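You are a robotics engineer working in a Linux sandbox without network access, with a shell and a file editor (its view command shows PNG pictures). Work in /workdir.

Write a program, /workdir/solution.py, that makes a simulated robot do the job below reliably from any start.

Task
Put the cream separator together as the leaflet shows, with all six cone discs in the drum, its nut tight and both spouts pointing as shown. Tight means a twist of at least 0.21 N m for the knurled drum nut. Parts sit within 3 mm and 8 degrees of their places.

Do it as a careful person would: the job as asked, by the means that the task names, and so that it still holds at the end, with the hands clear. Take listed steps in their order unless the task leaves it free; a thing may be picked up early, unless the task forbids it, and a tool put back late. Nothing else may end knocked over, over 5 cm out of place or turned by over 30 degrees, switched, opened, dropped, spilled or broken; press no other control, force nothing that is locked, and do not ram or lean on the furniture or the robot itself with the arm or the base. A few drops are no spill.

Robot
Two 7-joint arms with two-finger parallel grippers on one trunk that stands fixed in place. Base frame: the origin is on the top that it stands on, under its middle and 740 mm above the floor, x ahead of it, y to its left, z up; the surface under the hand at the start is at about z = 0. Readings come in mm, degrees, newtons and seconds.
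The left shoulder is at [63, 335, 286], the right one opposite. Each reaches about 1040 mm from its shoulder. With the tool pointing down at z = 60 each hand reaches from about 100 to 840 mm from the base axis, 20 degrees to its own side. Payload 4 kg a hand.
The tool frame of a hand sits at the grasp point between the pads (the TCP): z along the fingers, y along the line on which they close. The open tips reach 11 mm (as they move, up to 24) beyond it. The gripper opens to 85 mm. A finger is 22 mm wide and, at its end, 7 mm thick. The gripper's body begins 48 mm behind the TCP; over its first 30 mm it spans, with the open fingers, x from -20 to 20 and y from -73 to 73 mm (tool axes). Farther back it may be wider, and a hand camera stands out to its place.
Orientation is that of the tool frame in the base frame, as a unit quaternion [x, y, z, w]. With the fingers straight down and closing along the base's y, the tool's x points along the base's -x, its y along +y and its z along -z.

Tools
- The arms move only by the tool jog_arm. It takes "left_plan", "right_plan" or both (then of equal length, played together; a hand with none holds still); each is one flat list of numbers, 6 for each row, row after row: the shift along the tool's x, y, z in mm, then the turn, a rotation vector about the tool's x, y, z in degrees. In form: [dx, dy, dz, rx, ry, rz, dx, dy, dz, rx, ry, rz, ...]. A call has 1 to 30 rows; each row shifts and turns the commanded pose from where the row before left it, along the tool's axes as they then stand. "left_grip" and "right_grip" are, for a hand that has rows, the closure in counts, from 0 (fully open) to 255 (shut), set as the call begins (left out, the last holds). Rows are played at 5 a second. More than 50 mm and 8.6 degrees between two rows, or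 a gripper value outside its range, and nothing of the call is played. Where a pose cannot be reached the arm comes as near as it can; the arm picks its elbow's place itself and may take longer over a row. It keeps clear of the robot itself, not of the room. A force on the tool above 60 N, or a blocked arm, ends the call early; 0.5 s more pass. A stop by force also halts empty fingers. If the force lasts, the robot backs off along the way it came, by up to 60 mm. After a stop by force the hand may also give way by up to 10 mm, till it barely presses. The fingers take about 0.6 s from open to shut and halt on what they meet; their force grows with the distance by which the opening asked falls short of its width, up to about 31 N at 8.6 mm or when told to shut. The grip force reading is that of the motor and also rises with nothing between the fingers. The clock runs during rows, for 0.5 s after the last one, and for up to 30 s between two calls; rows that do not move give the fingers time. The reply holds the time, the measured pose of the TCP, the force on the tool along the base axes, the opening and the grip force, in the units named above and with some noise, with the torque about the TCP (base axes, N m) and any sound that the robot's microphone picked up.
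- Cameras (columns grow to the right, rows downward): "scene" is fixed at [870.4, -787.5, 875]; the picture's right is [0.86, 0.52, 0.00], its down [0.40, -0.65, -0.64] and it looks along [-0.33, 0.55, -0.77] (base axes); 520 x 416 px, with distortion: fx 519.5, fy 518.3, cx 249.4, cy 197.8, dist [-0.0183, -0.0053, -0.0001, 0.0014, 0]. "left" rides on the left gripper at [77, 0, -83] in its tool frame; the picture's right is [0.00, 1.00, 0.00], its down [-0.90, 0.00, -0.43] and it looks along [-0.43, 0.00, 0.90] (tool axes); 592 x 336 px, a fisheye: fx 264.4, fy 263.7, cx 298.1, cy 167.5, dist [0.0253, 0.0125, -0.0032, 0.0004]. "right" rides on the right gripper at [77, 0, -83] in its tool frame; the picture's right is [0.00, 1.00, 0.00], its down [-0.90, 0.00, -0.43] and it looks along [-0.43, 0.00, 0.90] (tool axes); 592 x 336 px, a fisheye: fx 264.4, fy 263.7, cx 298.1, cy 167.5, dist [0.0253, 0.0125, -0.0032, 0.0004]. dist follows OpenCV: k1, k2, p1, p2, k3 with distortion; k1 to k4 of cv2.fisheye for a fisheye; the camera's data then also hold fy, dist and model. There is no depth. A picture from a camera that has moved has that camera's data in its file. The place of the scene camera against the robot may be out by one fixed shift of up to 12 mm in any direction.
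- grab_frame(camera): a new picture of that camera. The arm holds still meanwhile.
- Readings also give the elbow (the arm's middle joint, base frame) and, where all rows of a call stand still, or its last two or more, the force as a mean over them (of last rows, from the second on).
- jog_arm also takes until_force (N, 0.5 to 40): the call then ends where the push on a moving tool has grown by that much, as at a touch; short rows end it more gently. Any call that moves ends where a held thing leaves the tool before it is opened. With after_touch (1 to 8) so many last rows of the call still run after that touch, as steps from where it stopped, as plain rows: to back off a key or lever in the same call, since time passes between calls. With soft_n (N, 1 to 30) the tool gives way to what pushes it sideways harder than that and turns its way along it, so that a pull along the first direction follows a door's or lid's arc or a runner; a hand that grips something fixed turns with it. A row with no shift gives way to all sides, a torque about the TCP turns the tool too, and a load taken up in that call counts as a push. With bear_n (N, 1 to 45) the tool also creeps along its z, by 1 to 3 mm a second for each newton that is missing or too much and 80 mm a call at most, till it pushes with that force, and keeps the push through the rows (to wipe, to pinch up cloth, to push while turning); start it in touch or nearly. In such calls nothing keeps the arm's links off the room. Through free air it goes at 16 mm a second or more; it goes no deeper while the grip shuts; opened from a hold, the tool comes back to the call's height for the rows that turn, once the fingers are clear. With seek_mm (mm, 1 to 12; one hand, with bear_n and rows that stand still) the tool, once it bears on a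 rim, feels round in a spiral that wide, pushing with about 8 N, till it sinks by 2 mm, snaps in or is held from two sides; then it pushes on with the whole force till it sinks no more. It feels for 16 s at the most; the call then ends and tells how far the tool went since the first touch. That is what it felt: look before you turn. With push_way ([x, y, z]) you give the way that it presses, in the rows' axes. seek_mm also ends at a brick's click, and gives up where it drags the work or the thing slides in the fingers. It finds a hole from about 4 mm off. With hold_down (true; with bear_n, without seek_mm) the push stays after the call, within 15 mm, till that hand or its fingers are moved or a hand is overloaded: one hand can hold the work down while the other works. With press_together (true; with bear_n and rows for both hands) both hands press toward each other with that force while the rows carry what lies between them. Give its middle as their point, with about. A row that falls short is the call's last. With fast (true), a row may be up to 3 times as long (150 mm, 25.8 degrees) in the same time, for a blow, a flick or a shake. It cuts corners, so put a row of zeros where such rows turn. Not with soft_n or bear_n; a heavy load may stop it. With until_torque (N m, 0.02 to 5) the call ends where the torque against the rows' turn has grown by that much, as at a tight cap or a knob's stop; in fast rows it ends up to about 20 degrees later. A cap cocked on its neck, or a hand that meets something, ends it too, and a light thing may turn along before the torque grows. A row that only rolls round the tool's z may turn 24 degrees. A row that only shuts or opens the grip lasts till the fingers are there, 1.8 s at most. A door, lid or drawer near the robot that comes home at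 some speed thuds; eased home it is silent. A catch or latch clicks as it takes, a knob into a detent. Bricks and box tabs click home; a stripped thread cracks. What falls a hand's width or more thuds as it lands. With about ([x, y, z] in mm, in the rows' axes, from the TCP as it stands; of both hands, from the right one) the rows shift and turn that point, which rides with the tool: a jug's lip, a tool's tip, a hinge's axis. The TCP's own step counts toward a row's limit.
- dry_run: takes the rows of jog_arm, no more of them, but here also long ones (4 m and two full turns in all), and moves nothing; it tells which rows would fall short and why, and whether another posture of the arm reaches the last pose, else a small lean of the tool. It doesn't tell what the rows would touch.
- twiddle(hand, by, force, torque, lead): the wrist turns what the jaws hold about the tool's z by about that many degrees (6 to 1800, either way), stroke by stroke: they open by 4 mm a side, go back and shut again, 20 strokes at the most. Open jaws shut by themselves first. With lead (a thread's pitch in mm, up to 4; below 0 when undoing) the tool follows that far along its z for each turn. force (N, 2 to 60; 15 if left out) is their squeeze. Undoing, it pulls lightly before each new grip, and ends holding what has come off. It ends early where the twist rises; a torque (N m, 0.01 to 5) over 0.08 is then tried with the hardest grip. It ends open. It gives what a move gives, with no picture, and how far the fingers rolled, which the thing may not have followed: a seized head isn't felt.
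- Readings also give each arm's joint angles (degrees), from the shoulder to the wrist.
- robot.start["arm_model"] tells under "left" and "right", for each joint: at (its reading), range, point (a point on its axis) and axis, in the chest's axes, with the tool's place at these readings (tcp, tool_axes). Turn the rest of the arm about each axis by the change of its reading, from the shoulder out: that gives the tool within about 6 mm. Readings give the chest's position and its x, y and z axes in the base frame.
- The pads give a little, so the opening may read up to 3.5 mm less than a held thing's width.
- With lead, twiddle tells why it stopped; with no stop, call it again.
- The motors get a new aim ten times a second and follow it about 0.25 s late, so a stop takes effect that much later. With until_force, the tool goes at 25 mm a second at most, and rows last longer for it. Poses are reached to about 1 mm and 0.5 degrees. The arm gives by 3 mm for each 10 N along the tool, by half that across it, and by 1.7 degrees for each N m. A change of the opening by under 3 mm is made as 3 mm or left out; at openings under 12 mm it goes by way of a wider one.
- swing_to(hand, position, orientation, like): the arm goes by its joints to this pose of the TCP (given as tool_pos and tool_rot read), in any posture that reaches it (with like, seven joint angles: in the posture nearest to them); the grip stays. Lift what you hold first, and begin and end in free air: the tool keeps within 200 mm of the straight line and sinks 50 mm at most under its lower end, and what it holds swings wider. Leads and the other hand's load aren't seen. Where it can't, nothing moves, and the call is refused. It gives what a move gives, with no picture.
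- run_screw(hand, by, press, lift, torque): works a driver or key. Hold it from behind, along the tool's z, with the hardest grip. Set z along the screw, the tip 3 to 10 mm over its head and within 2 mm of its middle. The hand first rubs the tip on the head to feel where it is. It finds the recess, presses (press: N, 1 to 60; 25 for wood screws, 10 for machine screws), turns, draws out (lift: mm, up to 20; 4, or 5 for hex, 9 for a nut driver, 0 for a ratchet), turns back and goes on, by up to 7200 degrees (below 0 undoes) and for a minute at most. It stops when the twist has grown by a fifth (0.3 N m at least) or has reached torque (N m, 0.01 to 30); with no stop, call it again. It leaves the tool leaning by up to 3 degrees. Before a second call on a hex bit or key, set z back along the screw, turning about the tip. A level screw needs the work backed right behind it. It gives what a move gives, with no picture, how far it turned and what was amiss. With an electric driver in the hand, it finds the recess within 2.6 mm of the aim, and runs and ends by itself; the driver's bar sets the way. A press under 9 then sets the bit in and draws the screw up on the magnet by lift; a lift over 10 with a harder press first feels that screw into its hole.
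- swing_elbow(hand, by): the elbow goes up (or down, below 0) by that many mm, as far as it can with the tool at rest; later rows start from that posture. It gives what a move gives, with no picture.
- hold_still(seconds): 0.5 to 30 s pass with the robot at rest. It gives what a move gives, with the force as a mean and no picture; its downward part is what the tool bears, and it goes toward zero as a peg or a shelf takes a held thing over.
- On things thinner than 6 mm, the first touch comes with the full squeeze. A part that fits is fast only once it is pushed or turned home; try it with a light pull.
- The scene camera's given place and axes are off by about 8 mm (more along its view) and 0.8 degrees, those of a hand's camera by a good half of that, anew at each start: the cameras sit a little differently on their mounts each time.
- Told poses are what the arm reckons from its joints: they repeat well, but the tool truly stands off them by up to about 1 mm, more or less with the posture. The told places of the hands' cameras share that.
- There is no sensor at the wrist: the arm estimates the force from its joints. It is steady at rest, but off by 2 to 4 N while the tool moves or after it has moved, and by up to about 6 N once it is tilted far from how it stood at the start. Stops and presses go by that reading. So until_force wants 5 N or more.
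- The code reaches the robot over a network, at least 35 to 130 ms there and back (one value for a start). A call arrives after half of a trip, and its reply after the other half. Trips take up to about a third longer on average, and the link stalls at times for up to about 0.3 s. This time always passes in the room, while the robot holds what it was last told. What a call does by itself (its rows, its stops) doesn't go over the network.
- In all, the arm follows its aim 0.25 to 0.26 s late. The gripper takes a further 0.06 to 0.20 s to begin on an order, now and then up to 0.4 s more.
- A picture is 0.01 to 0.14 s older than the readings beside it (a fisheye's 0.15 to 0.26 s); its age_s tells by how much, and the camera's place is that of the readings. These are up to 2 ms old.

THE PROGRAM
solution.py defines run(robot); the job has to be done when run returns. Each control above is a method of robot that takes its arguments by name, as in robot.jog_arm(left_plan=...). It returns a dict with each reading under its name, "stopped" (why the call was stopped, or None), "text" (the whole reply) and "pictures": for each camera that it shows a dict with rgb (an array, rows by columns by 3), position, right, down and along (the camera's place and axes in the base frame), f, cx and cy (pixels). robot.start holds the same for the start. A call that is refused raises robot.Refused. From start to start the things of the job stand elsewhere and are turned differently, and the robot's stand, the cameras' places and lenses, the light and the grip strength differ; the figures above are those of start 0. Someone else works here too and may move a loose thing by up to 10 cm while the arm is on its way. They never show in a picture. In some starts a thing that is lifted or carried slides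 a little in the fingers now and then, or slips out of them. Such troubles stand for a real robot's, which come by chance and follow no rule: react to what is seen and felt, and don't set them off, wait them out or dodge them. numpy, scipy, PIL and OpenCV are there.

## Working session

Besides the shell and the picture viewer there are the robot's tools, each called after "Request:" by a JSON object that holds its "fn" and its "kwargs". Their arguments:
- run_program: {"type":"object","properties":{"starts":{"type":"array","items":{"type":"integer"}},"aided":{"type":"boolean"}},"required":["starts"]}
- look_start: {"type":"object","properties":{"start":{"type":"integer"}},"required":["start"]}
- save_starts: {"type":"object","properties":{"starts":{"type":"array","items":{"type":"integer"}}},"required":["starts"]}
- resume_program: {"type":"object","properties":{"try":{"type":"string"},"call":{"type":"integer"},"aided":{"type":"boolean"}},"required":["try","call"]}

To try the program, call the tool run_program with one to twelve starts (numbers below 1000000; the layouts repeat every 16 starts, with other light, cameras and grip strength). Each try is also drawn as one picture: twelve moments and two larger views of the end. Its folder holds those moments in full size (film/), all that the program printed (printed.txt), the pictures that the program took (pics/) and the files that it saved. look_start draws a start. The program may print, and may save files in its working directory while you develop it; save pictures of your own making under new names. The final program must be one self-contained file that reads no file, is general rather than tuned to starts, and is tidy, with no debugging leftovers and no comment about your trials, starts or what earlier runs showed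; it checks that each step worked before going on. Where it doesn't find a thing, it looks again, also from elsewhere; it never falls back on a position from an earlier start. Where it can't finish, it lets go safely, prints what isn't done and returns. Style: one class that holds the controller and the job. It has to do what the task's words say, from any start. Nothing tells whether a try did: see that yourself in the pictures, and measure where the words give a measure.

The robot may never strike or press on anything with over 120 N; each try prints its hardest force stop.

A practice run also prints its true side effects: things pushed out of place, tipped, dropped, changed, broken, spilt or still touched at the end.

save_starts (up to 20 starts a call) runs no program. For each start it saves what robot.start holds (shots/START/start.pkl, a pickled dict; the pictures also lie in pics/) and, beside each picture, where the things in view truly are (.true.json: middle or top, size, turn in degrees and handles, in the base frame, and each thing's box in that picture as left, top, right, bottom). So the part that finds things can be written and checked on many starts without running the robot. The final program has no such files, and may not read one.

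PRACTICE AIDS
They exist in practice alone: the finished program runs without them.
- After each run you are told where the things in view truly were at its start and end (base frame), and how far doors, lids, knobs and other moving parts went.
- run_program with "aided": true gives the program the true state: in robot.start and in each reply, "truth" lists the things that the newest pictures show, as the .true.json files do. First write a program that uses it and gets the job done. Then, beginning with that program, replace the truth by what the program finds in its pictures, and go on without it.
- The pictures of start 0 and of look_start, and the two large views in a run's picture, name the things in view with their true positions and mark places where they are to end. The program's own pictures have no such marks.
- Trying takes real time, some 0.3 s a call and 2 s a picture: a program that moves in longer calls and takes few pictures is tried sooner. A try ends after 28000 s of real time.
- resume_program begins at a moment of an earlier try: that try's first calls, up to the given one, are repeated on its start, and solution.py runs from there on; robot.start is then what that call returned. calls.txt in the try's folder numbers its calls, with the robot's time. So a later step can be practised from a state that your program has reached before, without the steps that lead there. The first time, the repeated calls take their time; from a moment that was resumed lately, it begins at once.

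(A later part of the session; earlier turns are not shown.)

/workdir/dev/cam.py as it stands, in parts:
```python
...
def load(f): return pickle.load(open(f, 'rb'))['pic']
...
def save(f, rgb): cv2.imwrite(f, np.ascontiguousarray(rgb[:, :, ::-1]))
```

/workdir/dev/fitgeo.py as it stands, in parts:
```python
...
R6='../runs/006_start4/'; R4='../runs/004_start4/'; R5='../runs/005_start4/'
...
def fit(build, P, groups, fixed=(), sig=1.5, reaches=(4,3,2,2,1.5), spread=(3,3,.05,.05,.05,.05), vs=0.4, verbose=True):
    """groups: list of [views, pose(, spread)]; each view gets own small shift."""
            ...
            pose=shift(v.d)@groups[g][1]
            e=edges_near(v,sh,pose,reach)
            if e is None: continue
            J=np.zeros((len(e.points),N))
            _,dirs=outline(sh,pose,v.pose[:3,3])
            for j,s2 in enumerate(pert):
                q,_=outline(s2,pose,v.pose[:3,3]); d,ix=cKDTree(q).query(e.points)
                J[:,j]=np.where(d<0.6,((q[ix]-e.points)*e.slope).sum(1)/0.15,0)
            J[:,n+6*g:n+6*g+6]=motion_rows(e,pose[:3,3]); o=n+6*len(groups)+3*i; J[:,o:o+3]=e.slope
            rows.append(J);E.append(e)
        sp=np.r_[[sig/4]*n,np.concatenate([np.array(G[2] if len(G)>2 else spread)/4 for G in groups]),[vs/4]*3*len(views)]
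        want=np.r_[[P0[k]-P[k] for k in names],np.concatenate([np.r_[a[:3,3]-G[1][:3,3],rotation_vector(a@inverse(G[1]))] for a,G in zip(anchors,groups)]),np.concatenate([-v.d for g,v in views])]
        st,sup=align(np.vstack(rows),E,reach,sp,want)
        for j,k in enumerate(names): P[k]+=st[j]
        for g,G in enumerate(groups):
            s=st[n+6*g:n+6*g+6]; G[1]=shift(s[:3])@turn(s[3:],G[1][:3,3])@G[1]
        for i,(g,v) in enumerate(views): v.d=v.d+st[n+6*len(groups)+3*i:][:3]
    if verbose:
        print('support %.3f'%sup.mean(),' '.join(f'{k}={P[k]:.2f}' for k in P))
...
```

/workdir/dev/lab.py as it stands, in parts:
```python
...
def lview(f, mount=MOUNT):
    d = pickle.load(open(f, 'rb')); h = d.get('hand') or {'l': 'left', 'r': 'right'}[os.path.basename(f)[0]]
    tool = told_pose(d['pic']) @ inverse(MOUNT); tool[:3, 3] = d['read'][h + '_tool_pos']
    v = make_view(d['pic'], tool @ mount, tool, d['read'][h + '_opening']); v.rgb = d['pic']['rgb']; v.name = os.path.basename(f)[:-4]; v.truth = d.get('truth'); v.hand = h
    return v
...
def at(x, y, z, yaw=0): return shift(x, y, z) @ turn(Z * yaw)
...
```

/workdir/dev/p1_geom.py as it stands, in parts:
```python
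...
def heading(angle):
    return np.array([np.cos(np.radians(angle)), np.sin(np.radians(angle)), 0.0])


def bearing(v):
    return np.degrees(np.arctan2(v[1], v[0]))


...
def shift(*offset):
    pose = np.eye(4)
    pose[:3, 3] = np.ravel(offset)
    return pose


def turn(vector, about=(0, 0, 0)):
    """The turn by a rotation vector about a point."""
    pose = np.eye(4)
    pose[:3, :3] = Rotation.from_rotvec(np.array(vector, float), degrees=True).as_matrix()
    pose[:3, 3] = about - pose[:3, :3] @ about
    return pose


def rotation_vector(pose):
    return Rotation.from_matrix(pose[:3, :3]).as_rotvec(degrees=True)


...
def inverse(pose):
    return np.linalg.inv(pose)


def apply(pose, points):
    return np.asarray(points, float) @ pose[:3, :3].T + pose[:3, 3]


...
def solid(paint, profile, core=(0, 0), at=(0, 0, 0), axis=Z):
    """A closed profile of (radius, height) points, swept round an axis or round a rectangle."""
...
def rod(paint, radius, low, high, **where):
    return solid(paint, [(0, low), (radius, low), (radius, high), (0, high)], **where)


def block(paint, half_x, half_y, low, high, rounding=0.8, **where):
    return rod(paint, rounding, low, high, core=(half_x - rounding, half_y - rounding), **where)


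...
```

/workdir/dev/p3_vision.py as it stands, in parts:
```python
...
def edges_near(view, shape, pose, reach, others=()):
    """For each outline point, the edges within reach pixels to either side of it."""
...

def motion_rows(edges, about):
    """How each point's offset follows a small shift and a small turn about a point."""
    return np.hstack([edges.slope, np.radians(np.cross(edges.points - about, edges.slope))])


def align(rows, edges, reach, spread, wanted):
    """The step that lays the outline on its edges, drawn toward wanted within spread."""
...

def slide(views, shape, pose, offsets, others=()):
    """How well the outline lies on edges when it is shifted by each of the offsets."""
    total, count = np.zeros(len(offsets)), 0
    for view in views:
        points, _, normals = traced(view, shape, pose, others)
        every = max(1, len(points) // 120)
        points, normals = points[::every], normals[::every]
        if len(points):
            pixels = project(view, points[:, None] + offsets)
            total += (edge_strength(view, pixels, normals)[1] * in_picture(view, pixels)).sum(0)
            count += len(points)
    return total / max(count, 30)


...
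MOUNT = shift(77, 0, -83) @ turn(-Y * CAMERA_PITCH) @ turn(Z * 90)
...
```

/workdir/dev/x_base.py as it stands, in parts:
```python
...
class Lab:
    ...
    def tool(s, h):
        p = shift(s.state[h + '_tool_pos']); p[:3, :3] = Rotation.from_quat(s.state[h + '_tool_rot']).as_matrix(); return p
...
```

View /workdir/v/a.png

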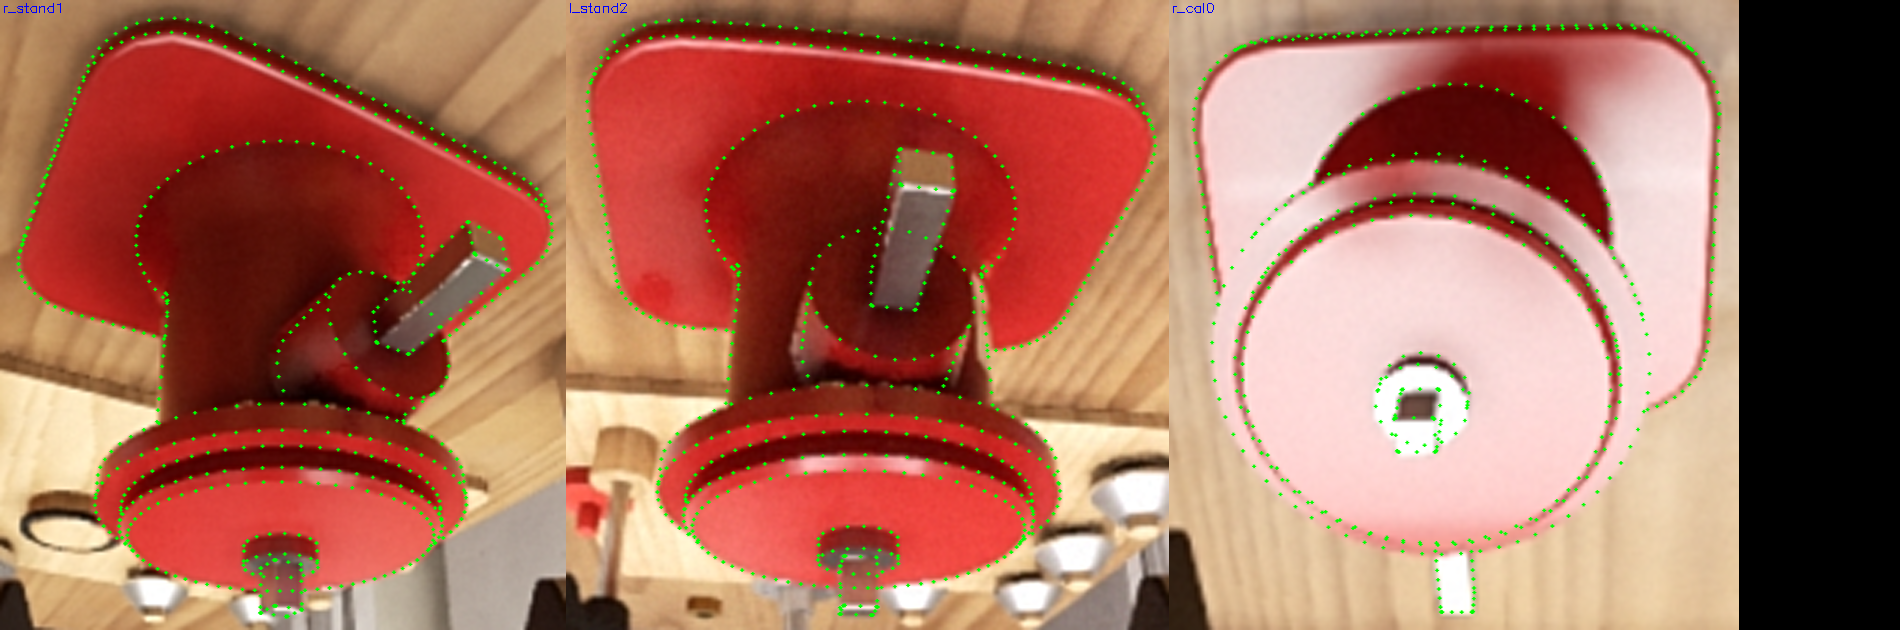

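```bash
cd /workdir/dev; cat > p2_shapes.py <<'EOF'

# ---------------------------------------------------------------------------------- the parts

def cup(paint, height, floor=()):
    """The wall that both spouts and the float chamber share: a skirt below and a lip on top."""
    return solid(paint, [(40.3, 0), (43.7, 0), (43.7, height - 6), (39.7, height - 6),
                         (39.7, height - 1), (39.2, height - 0.4), (36.2, height - 0.4),
                         (36.2, height - 10), (40.3, height - 10), *floor])


def pipe(paint, height):
    return rod(paint, 7.9, 0, 59.5, at=(42, 0, height), axis=(1, 0, -0.18))


SHAPES = {
    'stand': [block('red', 59.5, 74.8, 2.5, 10, rounding=24),
              solid('red', [(0, 10), (44.7, 10), (35.5, 22), (33.5, 28), (32.5, 38), (32.5, 93.6),
                            (46, 93.6), (46, 99.6), (39.6, 99.6), (39.6, 104.4), (37.5, 106.5),
                            (0, 106.5)]),
              rod('metal', 9.1, 106.5, 111.7), block('metal', 3.8, 3.8, 111.7, 123.3),
              rod('red', 16, 28, 50, at=(0, 0, 74.4), axis=X),
              block('metal', 4.3, 4.3, 50, 81.8, at=(0, 0, 74.4), axis=X)],
    'crank': [solid('red', [(0.3, 0), (6.3, 0), (6.3, 24.6), (0.3, 24.6)], core=(4.4, 4.4)),
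              block('red', 25.6, 7, 18.6, 24.4, at=(36.6, 0, 0)),
              solid('black', [(0, 24.4), (6.5, 24.4), (10.8, 31), (10.8, 63.8), (6.6, 69.2),
                              (0, 69.2)], at=(54.5, 0, 0))],
    'drum bottom': [solid('metal', [(0, 0), (15, 0), (15, 8), (29, 8), (29, 16), (23.6, 16),
                                    (23, 18), (11, 18), (11, 31.5), (8, 31.5), (8, 79.7), (6, 83),
                                    (0, 83)])],
    'sealing ring': [solid('black', [(24, 0), (29, 0), (29, 4), (24, 4)])],
    'cone disc': [solid('metal', [(22, 0), (24, 0), (24, 1.8), (12.6, 16), (8.6, 16), (8.6, 13.5),
                                  (11, 13.5)])],
    'drum hood': [solid('metal', [(26, 0), (29.1, 0), (29.1, 28.8), (15.6, 45.3), (15.6, 49.2),
                                  (8.6, 49.2), (8.6, 45), (12, 45), (26, 27)])],
    'drum nut': [solid('brass', [(8.3, 0), (14.1, 0), (14.1, 12), (8.3, 12)])],
    'skim milk spout': [cup('blue', 68), pipe('blue', 43.6)],
    'cream spout': [cup('yellow', 42, [(40.3, 14), (17.9, 27), (17.9, 25), (40.3, 12)]),
                    pipe('yellow', 20)],
    'float chamber': [cup('white', 42, [(40.3, 11.7), (26.9, 11.7), (26.9, 16.7), (23, 16.7),
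                                        (23, 11.7), (0, 11.7), (0, 9), (40.3, 9)])],
    'float': [solid('red', [(0, 0), (19, 0), (22, 2.6), (22, 10.8), (5.7, 12.4), (5.7, 27),
                            (4.5, 28), (0, 28)])],
    'milk tank': [solid('metal', [(40.3, 0), (43.6, 0), (43.6, 8.6), (66.5, 43.5), (70.3, 53),
                                  (74, 85), (70.6, 85), (67.2, 54), (63.5, 44.5), (42.1, 11.7),
                                  (0, 11.7), (0, 9), (40.3, 9)]),
                  solid('metal', [(5.8, 11.7), (10, 11.7), (10, 29), (5.8, 29)])],
    'tap': [solid('black', [(0, 74.7), (7, 74.7), (10.8, 77.7), (10.8, 90.8), (8.8, 92.8),
                            (0, 92.8)]),
            rod('metal', 4.7, 0, 74.7)],
}


def tip_reach(opening):
    """How far the fingertips stand beyond the tool's centre point at this opening."""
    return np.sqrt(57.15 ** 2 - (opening / 2 - 5) ** 2) - 33


PAD = block('black', 11, 3.35, -36, 0, rounding=0.3)
KNUCKLE = block('black', 20, 18, -70, -27)


def fingers(tool, opening, piece=PAD):
    """Both pads, or both knuckles, as bodies."""
    aside = opening / 2 + piece.core[1] + piece.profile[1, 0] + (0.3 if piece is PAD else 2)
    return [([piece], tool @ shift(0, side * aside, tip_reach(opening))) for side in (-1, 1)]
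EOF
cat >> p3_vision.py <<'EOF'


def calibrate(views, stand, mount, PADS=True):
    """The hand camera's true mount and the stand's pose, from views at several wrist angles.

    The stand is the same in all of them, and the finger pads are at known places in the tool.
    """
    spread = np.array([3, 3, 5, 0.5, 0.5, 0.5, 20, 20, 0.3, 0.03, 0.03, 10]) / 4
    height = stand[2, 3]
    for reach in (8, 5, 3, 2, 2):
        rows, edges = [], []
        for view in views:
            view.pose = view.tool @ mount
            eye, axes = view.pose[:3, 3], np.kron(np.eye(2), view.pose[:3, :3])
            bare = SimpleNamespace(**{**vars(view), 'hand_bodies': []})
            sights = [(view, SHAPES['stand'], stand, 1)]
            sights += [(bare, *pad, 0) for pad in fingers(view.tool, view.opening) if PADS]
            for source, shape, pose, loose in sights:
                found = edges_near(source, shape, pose, reach)
                if found:
                    edges.append(found)
                    rows.append(np.hstack([-motion_rows(found, eye) @ axes,
                                           loose * motion_rows(found, stand[:3, 3])]))
        off = inverse(mount) @ MOUNT
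        wanted = np.r_[off[:3, 3], rotation_vector(off), 0, 0, height - stand[2, 3], 0, 0, 0]
        step, support = align(np.vstack(rows), edges, reach, spread, wanted)
        mount = mount @ shift(step[:3]) @ turn(step[3:6])
        stand = shift(step[6:9]) @ turn(step[9:], stand[:3, 3]) @ stand
    return mount, stand, support.mean()
EOF
cat > t3.py <<'EOF'
from fitgeo import *
np.set_printoptions(suppress=True,linewidth=200)
def padb(wx,th,tip,ln,gap):
    return [block('black',wx,th/2,tip-ln,tip,rounding=.3,at=(0,s*(85.2/2+gap+th/2),tip_reach(85.2))) for s in(-1,1)]
PP=[]
for d in [R6]+sorted(glob.glob('../runs/007_*/')):
    for h in 'rl':
        fs=sorted(glob.glob(d+h+'_cal*.pkl'))
        vs=[lview(f) for f in fs]
        if len(vs)<3 or (h=='r' and ('12/' in d or '13/' in d)): continue
        t=[t for v in vs for t in v.truth if t['name']=='separator stand'][0]
        S=at(*(np.array([*t['centre'][:2],0])-11*heading(t['yaw'])),t['yaw'])
        m,s,sc=calibrate(vs,S,MOUNT,False); o=inverse(MOUNT)@m
        m2,s2,sc2=calibrate(vs,S,MOUNT,True); o2=inverse(MOUNT)@m2
        for v in vs: v.pose=v.tool@m; v.hand_bodies=[]
        P=fit(padb,dict(wx=11,th=6.7,tip=0,ln=36,gap=.3),[[[v],v.tool,[.001]*6] for v in vs],vs=.001,reaches=(3,2,2,1.5),verbose=False); PP.append(list(P.values()))
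        print(d[-9:],h,o[:3,3].round(1),rotation_vector(o).round(2),(s-S)[:3,3].round(1),round(bearing(s[:3,0])-t['yaw'],1),round(sc,2),'| pads',(o2-o)[:3,3].round(1),(rotation_vector(o2)-rotation_vector(o)).round(2),(s2-s)[:3,3].round(2),round(sc2,2),np.round(PP[-1],1))
print(np.mean(PP,0).round(2),np.std(PP,0).round(2))
for h in 'rl': print(np.load(f'../runs/004_start4/cal_{h}.npy').round(2))
EOF
time python3 t3.py
```

```text
6_start4/ r [-0.3 -1.7 -1.9] [-0.23  0.16  0.1 ] [0.1 0.3 0. ] 0.0 0.7 | pads [-0.2  0.3 -0.9] [ 0.01  0.06 -0.01] [0.05 0.06 0.15] 0.65 [10.9  6.8 -0.5 34.6  0.2]
6_start4/ l [ 2.  -0.8  1.7] [-0.44  0.19  0.  ] [-0.3 -0.3  0. ] -0.3 0.65 | pads [-0.2 -0.  -0.4] [-0.03  0.06 -0.13] [0.06 0.03 0.06] 0.63 [11.1  6.6  0.7 36.5  0.2]
7_start0/ r [-0.1 -0.5  9.4] [-0.07  0.36  0.18] [0.4 0.3 0. ] -0.1 0.63 | pads [-0.7  0.5 -0.1] [0.11 0.18 0.02] [-0.01  0.02  0.05] 0.6 [10.6  7.4 -0.7 35.1  0.1]
7_start0/ l [-1.1  2.1 12.2] [-0.04 -0.04  0.03] [0.1 0.6 0. ] 0.3 0.64 | pads [-0.2  0.8  0.3] [0.23 0.02 0.14] [-0.05  0.02  0.02] 0.62 [11.   7.  -0.8 35.1  0.8]
7_start1/ r [ 1.1 -1.6  3.6] [-0.07  0.2   0.05] [0.6 0.  0. ] -0.2 0.68 | pads [-0.2 -0.1  0.1] [-0.01  0.07 -0.11] [-0.03  0.05 -0.02] 0.66 [11.1  6.7  0.4 36.6  0.2]
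7_start1/ l [-2.1 -3.9  6.2] [0.02 0.17 0.17] [0.5 0.4 0. ] 0.1 0.68 | pads [-0.4  0.1  0.5] [0.06 0.09 0.01] [-0.01  0.04 -0.05] 0.66 [11.1  6.8  0.5 36.8  0.3]
_start11/ r [-1.2 -4.7 -3. ] [-0.7  -0.22 -0.06] [ 0.2 -0.1  0. ] -0.3 0.63 | pads [ 0.  -0.9 -1. ] [-0.28  0.01 -0.15] [0.09 0.15 0.08] 0.62 [11.1  6.3  0.5 36.2 -0.2]
_start11/ l [-0.4  1.3  5.2] [-0.54  0.18  0.1 ] [ 0.2 -0.   0. ] 0.1 0.66 | pads [-0.2  0.4 -0.2] [ 0.09  0.05 -0.01] [0.01 0.02 0.07] 0.63 [11.   6.8 -1.1 34.5  0.4]
_start12/ l [ 2.1  4.  -0.4] [-0.37  0.38  0.09] [ 0.6 -0.5 -0. ] -0.3 0.69 | pads [-0.4  0.7 -0.2] [ 0.14  0.12 -0.2 ] [0.05 0.11 0.08] 0.65 [11.4  6.5  0.9 36.2  0.6]
_start13/ l [1.3 1.3 3.6] [-0.64  0.2   0.  ] [-3.1 -0.4  0. ] 0.1 0.64 | pads [-2.3  1.7  0.4] [0.   0.06 0.2 ] [ 2.31 -0.82  0.06] 0.59 [11.5  6.4 -0.  35.9 -1.1]
_start15/ r [-2.6 -2.7  1.6] [-0.14  0.13  0.18] [ 0.  -1.9  0. ] -0.1 0.7 | pads [-0.5  0.  -0.4] [-0.01  0.12 -0.03] [0.02 0.07 0.06] 0.67 [11.   6.9  0.7 36.5  0.1]
_start15/ l [ 0.6 -3.   3. ] [-0.04 -0.3  -0.16] [ 1.3 -1.4  0. ] 0.2 0.65 | pads [-0.   0.4 -0.1] [ 0.08  0.01 -0.  ] [-0.    0.    0.05] 0.63 [11.2  6.7  0.7 36.4  0.4]
7_start2/ r [ 1.1 -5.1 -7.8] [ 0.03 -0.06 -0.08] [-0.3 -0.7 -0. ] -0.6 0.59 | pads [ 0.2 -0.1 -0.6] [-0.06 -0.04 -0.24] [0.03 0.09 0.07] 0.58 [11.1  6.3  0.5 36.1 -0. ]
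7_start2/ l [0.5 3.5 0.7] [-0.91 -0.21 -0.12] [-0.   0.3 -0. ] -0.1 0.69 | pads [-0.1 -0.  -0.2] [-0.02  0.04 -0.14] [0.06 0.04 0.03] 0.66 [11.2  6.5  0.5 36.4  0.3]
7_start3/ r [-2.   1.  -4.2] [-0.14  0.26  0.19] [-0.7 -0.1 -0. ] 0.1 0.67 | pads [-0.5  0.4 -0.2] [0.08 0.1  0.37] [ 0.06 -0.1   0.07] 0.64 [11.1  6.9 -0.5 35.7 -0.5]
7_start3/ l [-3.5  2.6 -6.5] [-0.1  -0.11  0.1 ] [-0.5 -0.2 -0. ] -0.7 0.57 | pads [-0.2  1.2  0.1] [ 0.26  0.04 -0.01] [0.01 0.07 0.07] 0.54 [10.6  7.4  0.2 35.5  0.5]
7_start5/ r [0.1 0.6 4.5] [-0.27  0.07  0.03] [-0.4 -0.4  0. ] 0.1 0.66 | pads [-0.3 -0.2  0.7] [ 0.    0.1  -0.17] [-0.09  0.03 -0.13] 0.63 [11.1  6.8 -0.1 36.8  0.4]
7_start5/ l [ 4.8 -0.5 -9.6] [-0.33  0.53  0.04] [ 0.5  0.  -0. ] 0.2 0.61 | pads [-0.4 -0.1  2.1] [0.16 0.   0.06] [-0.08 -0.17 -0.04] 0.44 [10.4  7.3 -0.3 35.3  0. ]
7_start6/ r [ 0.2 -1.6  5.8] [-0.28 -0.02 -0.02] [-0.1 -0.2  0. ] -0.2 0.67 | pads [-0.1 -0.1  0. ] [-0.01  0.05 -0.14] [-0.02  0.06 -0.01] 0.65 [11.   6.9  0.5 36.6  0.2]
7_start6/ l [-1.9  1.9  8. ] [-0.2  -0.4  -0.11] [ 0.2 -0.1  0. ] -0.1 0.69 | pads [-0.1  0.7  0.1] [ 0.19  0.04 -0.11] [0.02 0.06 0.05] 0.66 [11.1  6.9 -0.8 34.8  0.6]
7_start7/ r [-0.6 -1.9 -1.6] [-0.38 -0.28 -0.11] [ 0.4 -0.9  0. ] -0.2 0.67 | pads [-0.1 -0.4 -0.4] [-0.12  0.05 -0.29] [-0.02  0.15  0.03] 0.65 [11.3  6.4  0.5 36.5  0.1]
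7_start7/ l [-0.9  0.5 -5. ] [ 0.01 -0.01  0.03] [ 0.7  0.7 -0. ] 0.4 0.64 | pads [-0.2  0.5 -0.2] [ 0.11  0.06 -0.07] [0.04 0.05 0.07] 0.61 [11.1  6.8  0.8 36.3  0.5]
7_start9/ r [ 2.3 -3.8 -1.3] [-0.36  0.07 -0.04] [-0.6 -0.4  0. ] 0.6 0.65 | pads [-0.1 -0.3 -0.6] [-0.12  0.01  0.03] [0.07 0.02 0.06] 0.63 [11.1  6.5  0.6 36.3  0.1]
7_start9/ l [-2.  -0.3  4.5] [-0.17  0.35  0.26] [-1.  -0.6  0. ] 0.5 0.62 | pads [-0.5  0.4 -0.1] [ 0.08  0.13 -0.06] [0.05 0.04 0.04] 0.6 [10.7  7.2 -0.7 35.1  0.3]
[11.03  6.78  0.12 35.91  0.18] [0.24 0.31 0.6  0.7  0.38]
[-0.44 -1.16 -3.14 -0.15  0.19  0.21  0.36]
[ 1.78 -1.17  1.05 -0.34  0.36 -0.29 -0.99]
real	0m11.083s
user	0m11.116s
sys	0m0.116s
```

```bash
cd /workdir/dev
python3 - <<'EOF'
import re
s=open('p2_shapes.py').read()
s=s.replace("- 33\n","- 32.5\n").replace("-36, 0, rounding","-36.4, 0, rounding")
open('p2_shapes.py','w').write(s)
s=open('p3_vision.py').read()
a=s.index('def motion_rows'); b=s.index('def slide')
s=s[:a]+'''def motion_rows(edges, frame):
    """How each point's offset follows a small shift along a frame's axes and a turn about them."""
    turning = np.radians(np.cross(edges.points - frame[:3, 3], edges.slope))
    return np.hstack([edges.slope @ frame[:3, :3], turning @ frame[:3, :3]])


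def motion(step):
    return shift(step[:3]) @ turn(step[3:6])


def align(rows, edges, reach, spread, wanted):
    """The step that lays the outline on its edges, drawn toward wanted within spread."""
    offsets = np.vstack([e.offsets for e in edges])
    strength = np.vstack([e.strength for e in edges])
    prior = np.diag(1 / np.square(spread))
    step = np.zeros(rows.shape[1])
    for width in np.geomspace(max(reach / 2, 0.7), 0.7, 8):
        miss = offsets - (rows @ step)[:, None]
        weights = strength * np.exp(-0.5 * (miss / width) ** 2)
        total = weights.sum(1)
        aim = (weights * offsets).sum(1) / (total + 1e-9)
        weighted = rows.T * total / (total + 0.3) / (2 + width) ** 2
        step = np.linalg.solve(weighted @ rows + prior, weighted @ aim + prior @ wanted)
    support = (strength * np.exp(-0.5 * (offsets - (rows @ step)[:, None]) ** 2 / 0.8 ** 2)).max(1)
    return step, support


def refine(views, shape, pose, spread, others=(), reaches=(5, 3, 2), frame=None):
    """The pose that fits the views best, and the share of its outline that lies on edges.

    spread tells how far it is likely to be off: along the frame's x, y, z and about them.
    """
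    frame = shift(apply(pose, shape[0].middle)) if frame is None else frame
    within, moved, score = inverse(frame) @ pose, np.zeros(6), 0.0
    for reach in reaches:
        edges = [e for e in (edges_near(v, shape, pose, reach, others) for v in views) if e]
        if sum(len(e.points) for e in edges) < 15:
            return pose, 0.0
        rows = np.vstack([motion_rows(e, frame @ shift(moved[:3])) for e in edges])
        step, support = align(rows, edges, reach, spread, -moved)
        moved += step
        pose, score = frame @ motion(moved) @ within, support.mean()
    return pose, score


def grid(*ranges):
    """All offsets within these (extent, step) ranges along x, y and z."""
    axes = [np.arange(-(extent // step), extent // step + 1) * step for extent, step in ranges]
    return np.stack(np.meshgrid(*axes), -1).reshape(-1, 3).astype(float)


'''+s[b:]
a=s.index('def calibrate')
s=s[:a]+'''def without_hand(view):
    return SimpleNamespace(**{**vars(view), 'hand_bodies': []})


def mount_from_pads(views):
    """The hand camera's mount, roughly: the finger pads are at known places in the tool."""
    offsets = grid((9, 0.75), (9, 0.75), (20, 2))
    scores = sum(slide([without_hand(view)], *pad, offsets @ view.pose[:3, :3].T)
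                 for view in views for pad in fingers(view.tool, view.opening))
    return MOUNT @ shift(-offsets[scores.argmax()])


def calibrate(views, stand, mount):
    """The hand camera's mount and the stand's pose, from views at several wrist angles."""
    spread = (3, 3, 6, 0.35, 0.35, 0.2, 20, 20, 0.3, 0.03, 0.03, 10)
    height = stand[2, 3]
    for reach in (5, 3, 2, 2):
        rows, edges = [], []
        for view in views:
            view.pose = view.tool @ mount
            sights = [(without_hand(view), *pad, 0) for pad in fingers(view.tool, view.opening)]
            for source, shape, pose, loose in [*sights, (view, SHAPES['stand'], stand, 1)]:
                found = edges_near(source, shape, pose, reach)
                if found:
                    edges.append(found)
                    rows.append(np.hstack([-motion_rows(found, view.pose),
                                           loose * motion_rows(found, stand)]))
        off = inverse(mount) @ MOUNT
        wanted = np.r_[off[:3, 3], rotation_vector(off), 0, 0, height - stand[2, 3], 0, 0, 0]
        step, support = align(np.vstack(rows), edges, reach, spread, wanted)
        mount, stand = mount @ motion(step[:6]), stand @ motion(step[6:])
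    return mount, stand, support.mean()
'''
open('p3_vision.py','w').write(s)
EOF
sed -i 's/motion_rows(e,pose\[:3,3\])/motion_rows(e,shift(pose[:3,3]))/; s#sig/4#sig/1.6#; s#spread)/4#spread)/1.6#; s#vs/4#vs/1.6#' fitgeo.py
cat > t3.py <<'EOF'
from fitgeo import *
import time
np.set_printoptions(suppress=True,linewidth=200)
M={}
for d in [R6]+sorted(glob.glob('../runs/007_*/')):
    for h in 'rl':
        vs=[lview(f) for f in sorted(glob.glob(d+h+'_cal*.pkl'))]; ov=[lview(f) for f in sorted(glob.glob(d+h+'_over*.pkl'))]
        t0=time.time(); m0=mount_from_pads(ov); o0=inverse(MOUNT)@m0; t1=time.time()-t0
        M[d,h]=(m0,m0,None)
        if len(vs)<3 or (h=='r' and ('12/' in d or '13/' in d)): continue
        t=[t for v in vs for t in v.truth if t['name']=='separator stand'][0]
        S=at(*(np.array([*t['centre'][:2],0])-11*heading(t['yaw'])),t['yaw'])
        m,s,sc=calibrate(vs,S,m0); o=inverse(MOUNT)@m; M[d,h]=(m0,m,s)
        each=[refine([v],SHAPES['stand'],s,(2,2,.3,.05,.05,.5))[0][:3,3]-s[:3,3] for v in vs]
        print(d[-9:],h,o0[:3,3].round(1),o[:3,3].round(1),rotation_vector(o).round(2),(s-S)[:3,3].round(1),round(bearing(s[:3,0])-t['yaw'],1),round(sc,2),np.abs(each).max(0).round(2),round(t1,2))
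pickle.dump(M,open('mounts.pkl','wb'))
for h in 'rl': np.save(f'mount4_{h}.npy',M[R6,h][1])
EOF
time python3 t3.py
```

```text
6_start4/ r [ 0.  -1.5 -4. ] [-0.7 -1.5 -2.8] [-0.24  0.26  0.04] [0.1 0.4 0.3] 0.1 0.66 [0.09 0.12 0.11] 0.67
6_start4/ l [ 2.2 -0.8  0. ] [ 1.9 -0.9  1.4] [-0.48  0.21 -0.07] [-0.3 -0.3  0.1] -0.3 0.64 [0.04 0.06 0.05] 0.62
7_start0/ r [ 0.  0. 10.] [-1.  -0.1  9.4] [0.04 0.62 0.11] [0.4 0.3 0.1] 0.1 0.61 [0.09 0.08 0.05] 0.58
7_start0/ l [-1.5  2.2 12. ] [-1.4  3.  12.6] [0.2  0.03 0.09] [0.1 0.7 0.1] 0.2 0.62 [0.12 0.09 0.1 ] 0.59
7_start1/ r [ 1.5 -1.5  4. ] [ 0.9 -1.8  3.9] [-0.08  0.26 -0.04] [ 0.6  0.1 -0. ] -0.1 0.66 [0.08 0.04 0.04] 0.59
7_start1/ l [-2.2 -4.5  6. ] [-2.7 -3.8  6.8] [0.08 0.33 0.09] [ 0.5  0.5 -0.1] 0.2 0.66 [0.11 0.07 0.06] 0.56
_start11/ r [-1.5 -4.5 -4. ] [-1.  -5.8 -3.9] [-1.02 -0.26 -0.12] [0.3 0.  0.2] -0.2 0.62 [0.14 0.08 0.06] 0.6
_start11/ l [0.  1.5 4. ] [-0.7  1.7  5.1] [-0.46  0.26  0.05] [0.2 0.  0.1] 0.1 0.64 [0.09 0.15 0.05] 0.62
_start12/ l [3.  4.5 0. ] [ 1.8  4.7 -0.6] [-0.21  0.47 -0.06] [ 0.6 -0.4  0.1] -0.2 0.66 [0.06 0.1  0.08] 0.61
_start13/ l [-0.8  3.8  4. ] [-1.1  3.   4.1] [-0.63  0.32  0.12] [-0.7 -1.1  0.1] -0.1 0.59 [0.26 0.29 0.05] 0.59
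_start15/ r [-3. -3.  0.] [-3.3 -2.8  1.3] [-0.18  0.32  0.07] [ 0.  -1.8  0.1] 0.1 0.68 [0.22 0.25 0.06] 0.57
_start15/ l [ 0.8 -3.   4. ] [ 0.7 -2.7  3. ] [ 0.02 -0.34 -0.09] [ 1.3 -1.4  0.1] 0.1 0.64 [0.21 0.19 0.04] 0.61
7_start2/ r [ 1.5 -5.2 -8. ] [ 1.7 -5.3 -8.3] [-0.06 -0.19 -0.17] [-0.3 -0.6  0.1] -0.5 0.58 [0.21 0.1  0.03] 0.59
7_start2/ l [0.  4.5 0. ] [0.6 3.5 0.6] [-0.92 -0.24 -0.17] [-0.   0.4  0. ] -0.0 0.66 [0.06 0.05 0.03] 0.53
7_start3/ r [-2.2  1.5 -4. ] [-3.1  1.4 -4.4] [-0.05  0.52  0.33] [-0.7 -0.1  0.1] -0.1 0.64 [0.27 0.32 0.02] 0.62
7_start3/ l [-3.7  3.  -6. ] [-3.8  3.8 -6.4] [ 0.18 -0.01  0.01] [-0.4 -0.1  0.1] -0.6 0.55 [0.15 0.14 0.02] 0.6
7_start5/ r [0.  0.7 6. ] [-0.1  0.4  5.4] [-0.26  0.14 -0.1 ] [-0.5 -0.4 -0.3] 0.3 0.63 [0.15 0.14 0.1 ] 0.6
7_start5/ l [  6.   0. -10.] [  4.6  -0.5 -10.3] [-0.37  0.58 -0.  ] [ 0.5 -0.   0.1] 0.2 0.59 [0.11 0.31 0.06] 0.62
7_start6/ r [-0.  -1.5  6. ] [ 0.2 -1.7  5.9] [-0.31 -0.01 -0.1 ] [-0.1 -0.1  0. ] -0.2 0.65 [0.08 0.09 0.03] 0.61
7_start6/ l [-2.3  2.2  8. ] [-1.8  2.6  8.2] [-0.01 -0.4  -0.16] [ 0.2 -0.   0.1] -0.1 0.66 [0.13 0.18 0.04] 0.58
7_start7/ r [-0.8 -1.5 -2. ] [-0.3 -2.3 -1.9] [-0.5  -0.33 -0.24] [ 0.4 -0.8  0. ] -0.0 0.64 [0.05 0.   0.04] 0.66
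7_start7/ l [-0.8  0.8 -6. ] [-1.1  1.  -5.1] [ 0.12  0.06 -0.04] [0.7 0.8 0.1] 0.5 0.62 [0.03 0.12 0.03] 0.63
7_start9/ r [ 2.2 -3.8 -2. ] [ 2.3 -4.3 -1.8] [-0.52  0.07  0.01] [-0.6 -0.4  0.1] 0.6 0.64 [0.2  0.25 0.06] 0.59
7_start9/ l [-2.2 -0.   4. ] [-2.7 -0.   4.5] [-0.1   0.56  0.11] [-0.9 -0.5  0.1] 0.7 0.61 [0.2  0.17 0.03] 0.66
real	0m21.201s
user	0m20.602s
sys	0m1.455s
```

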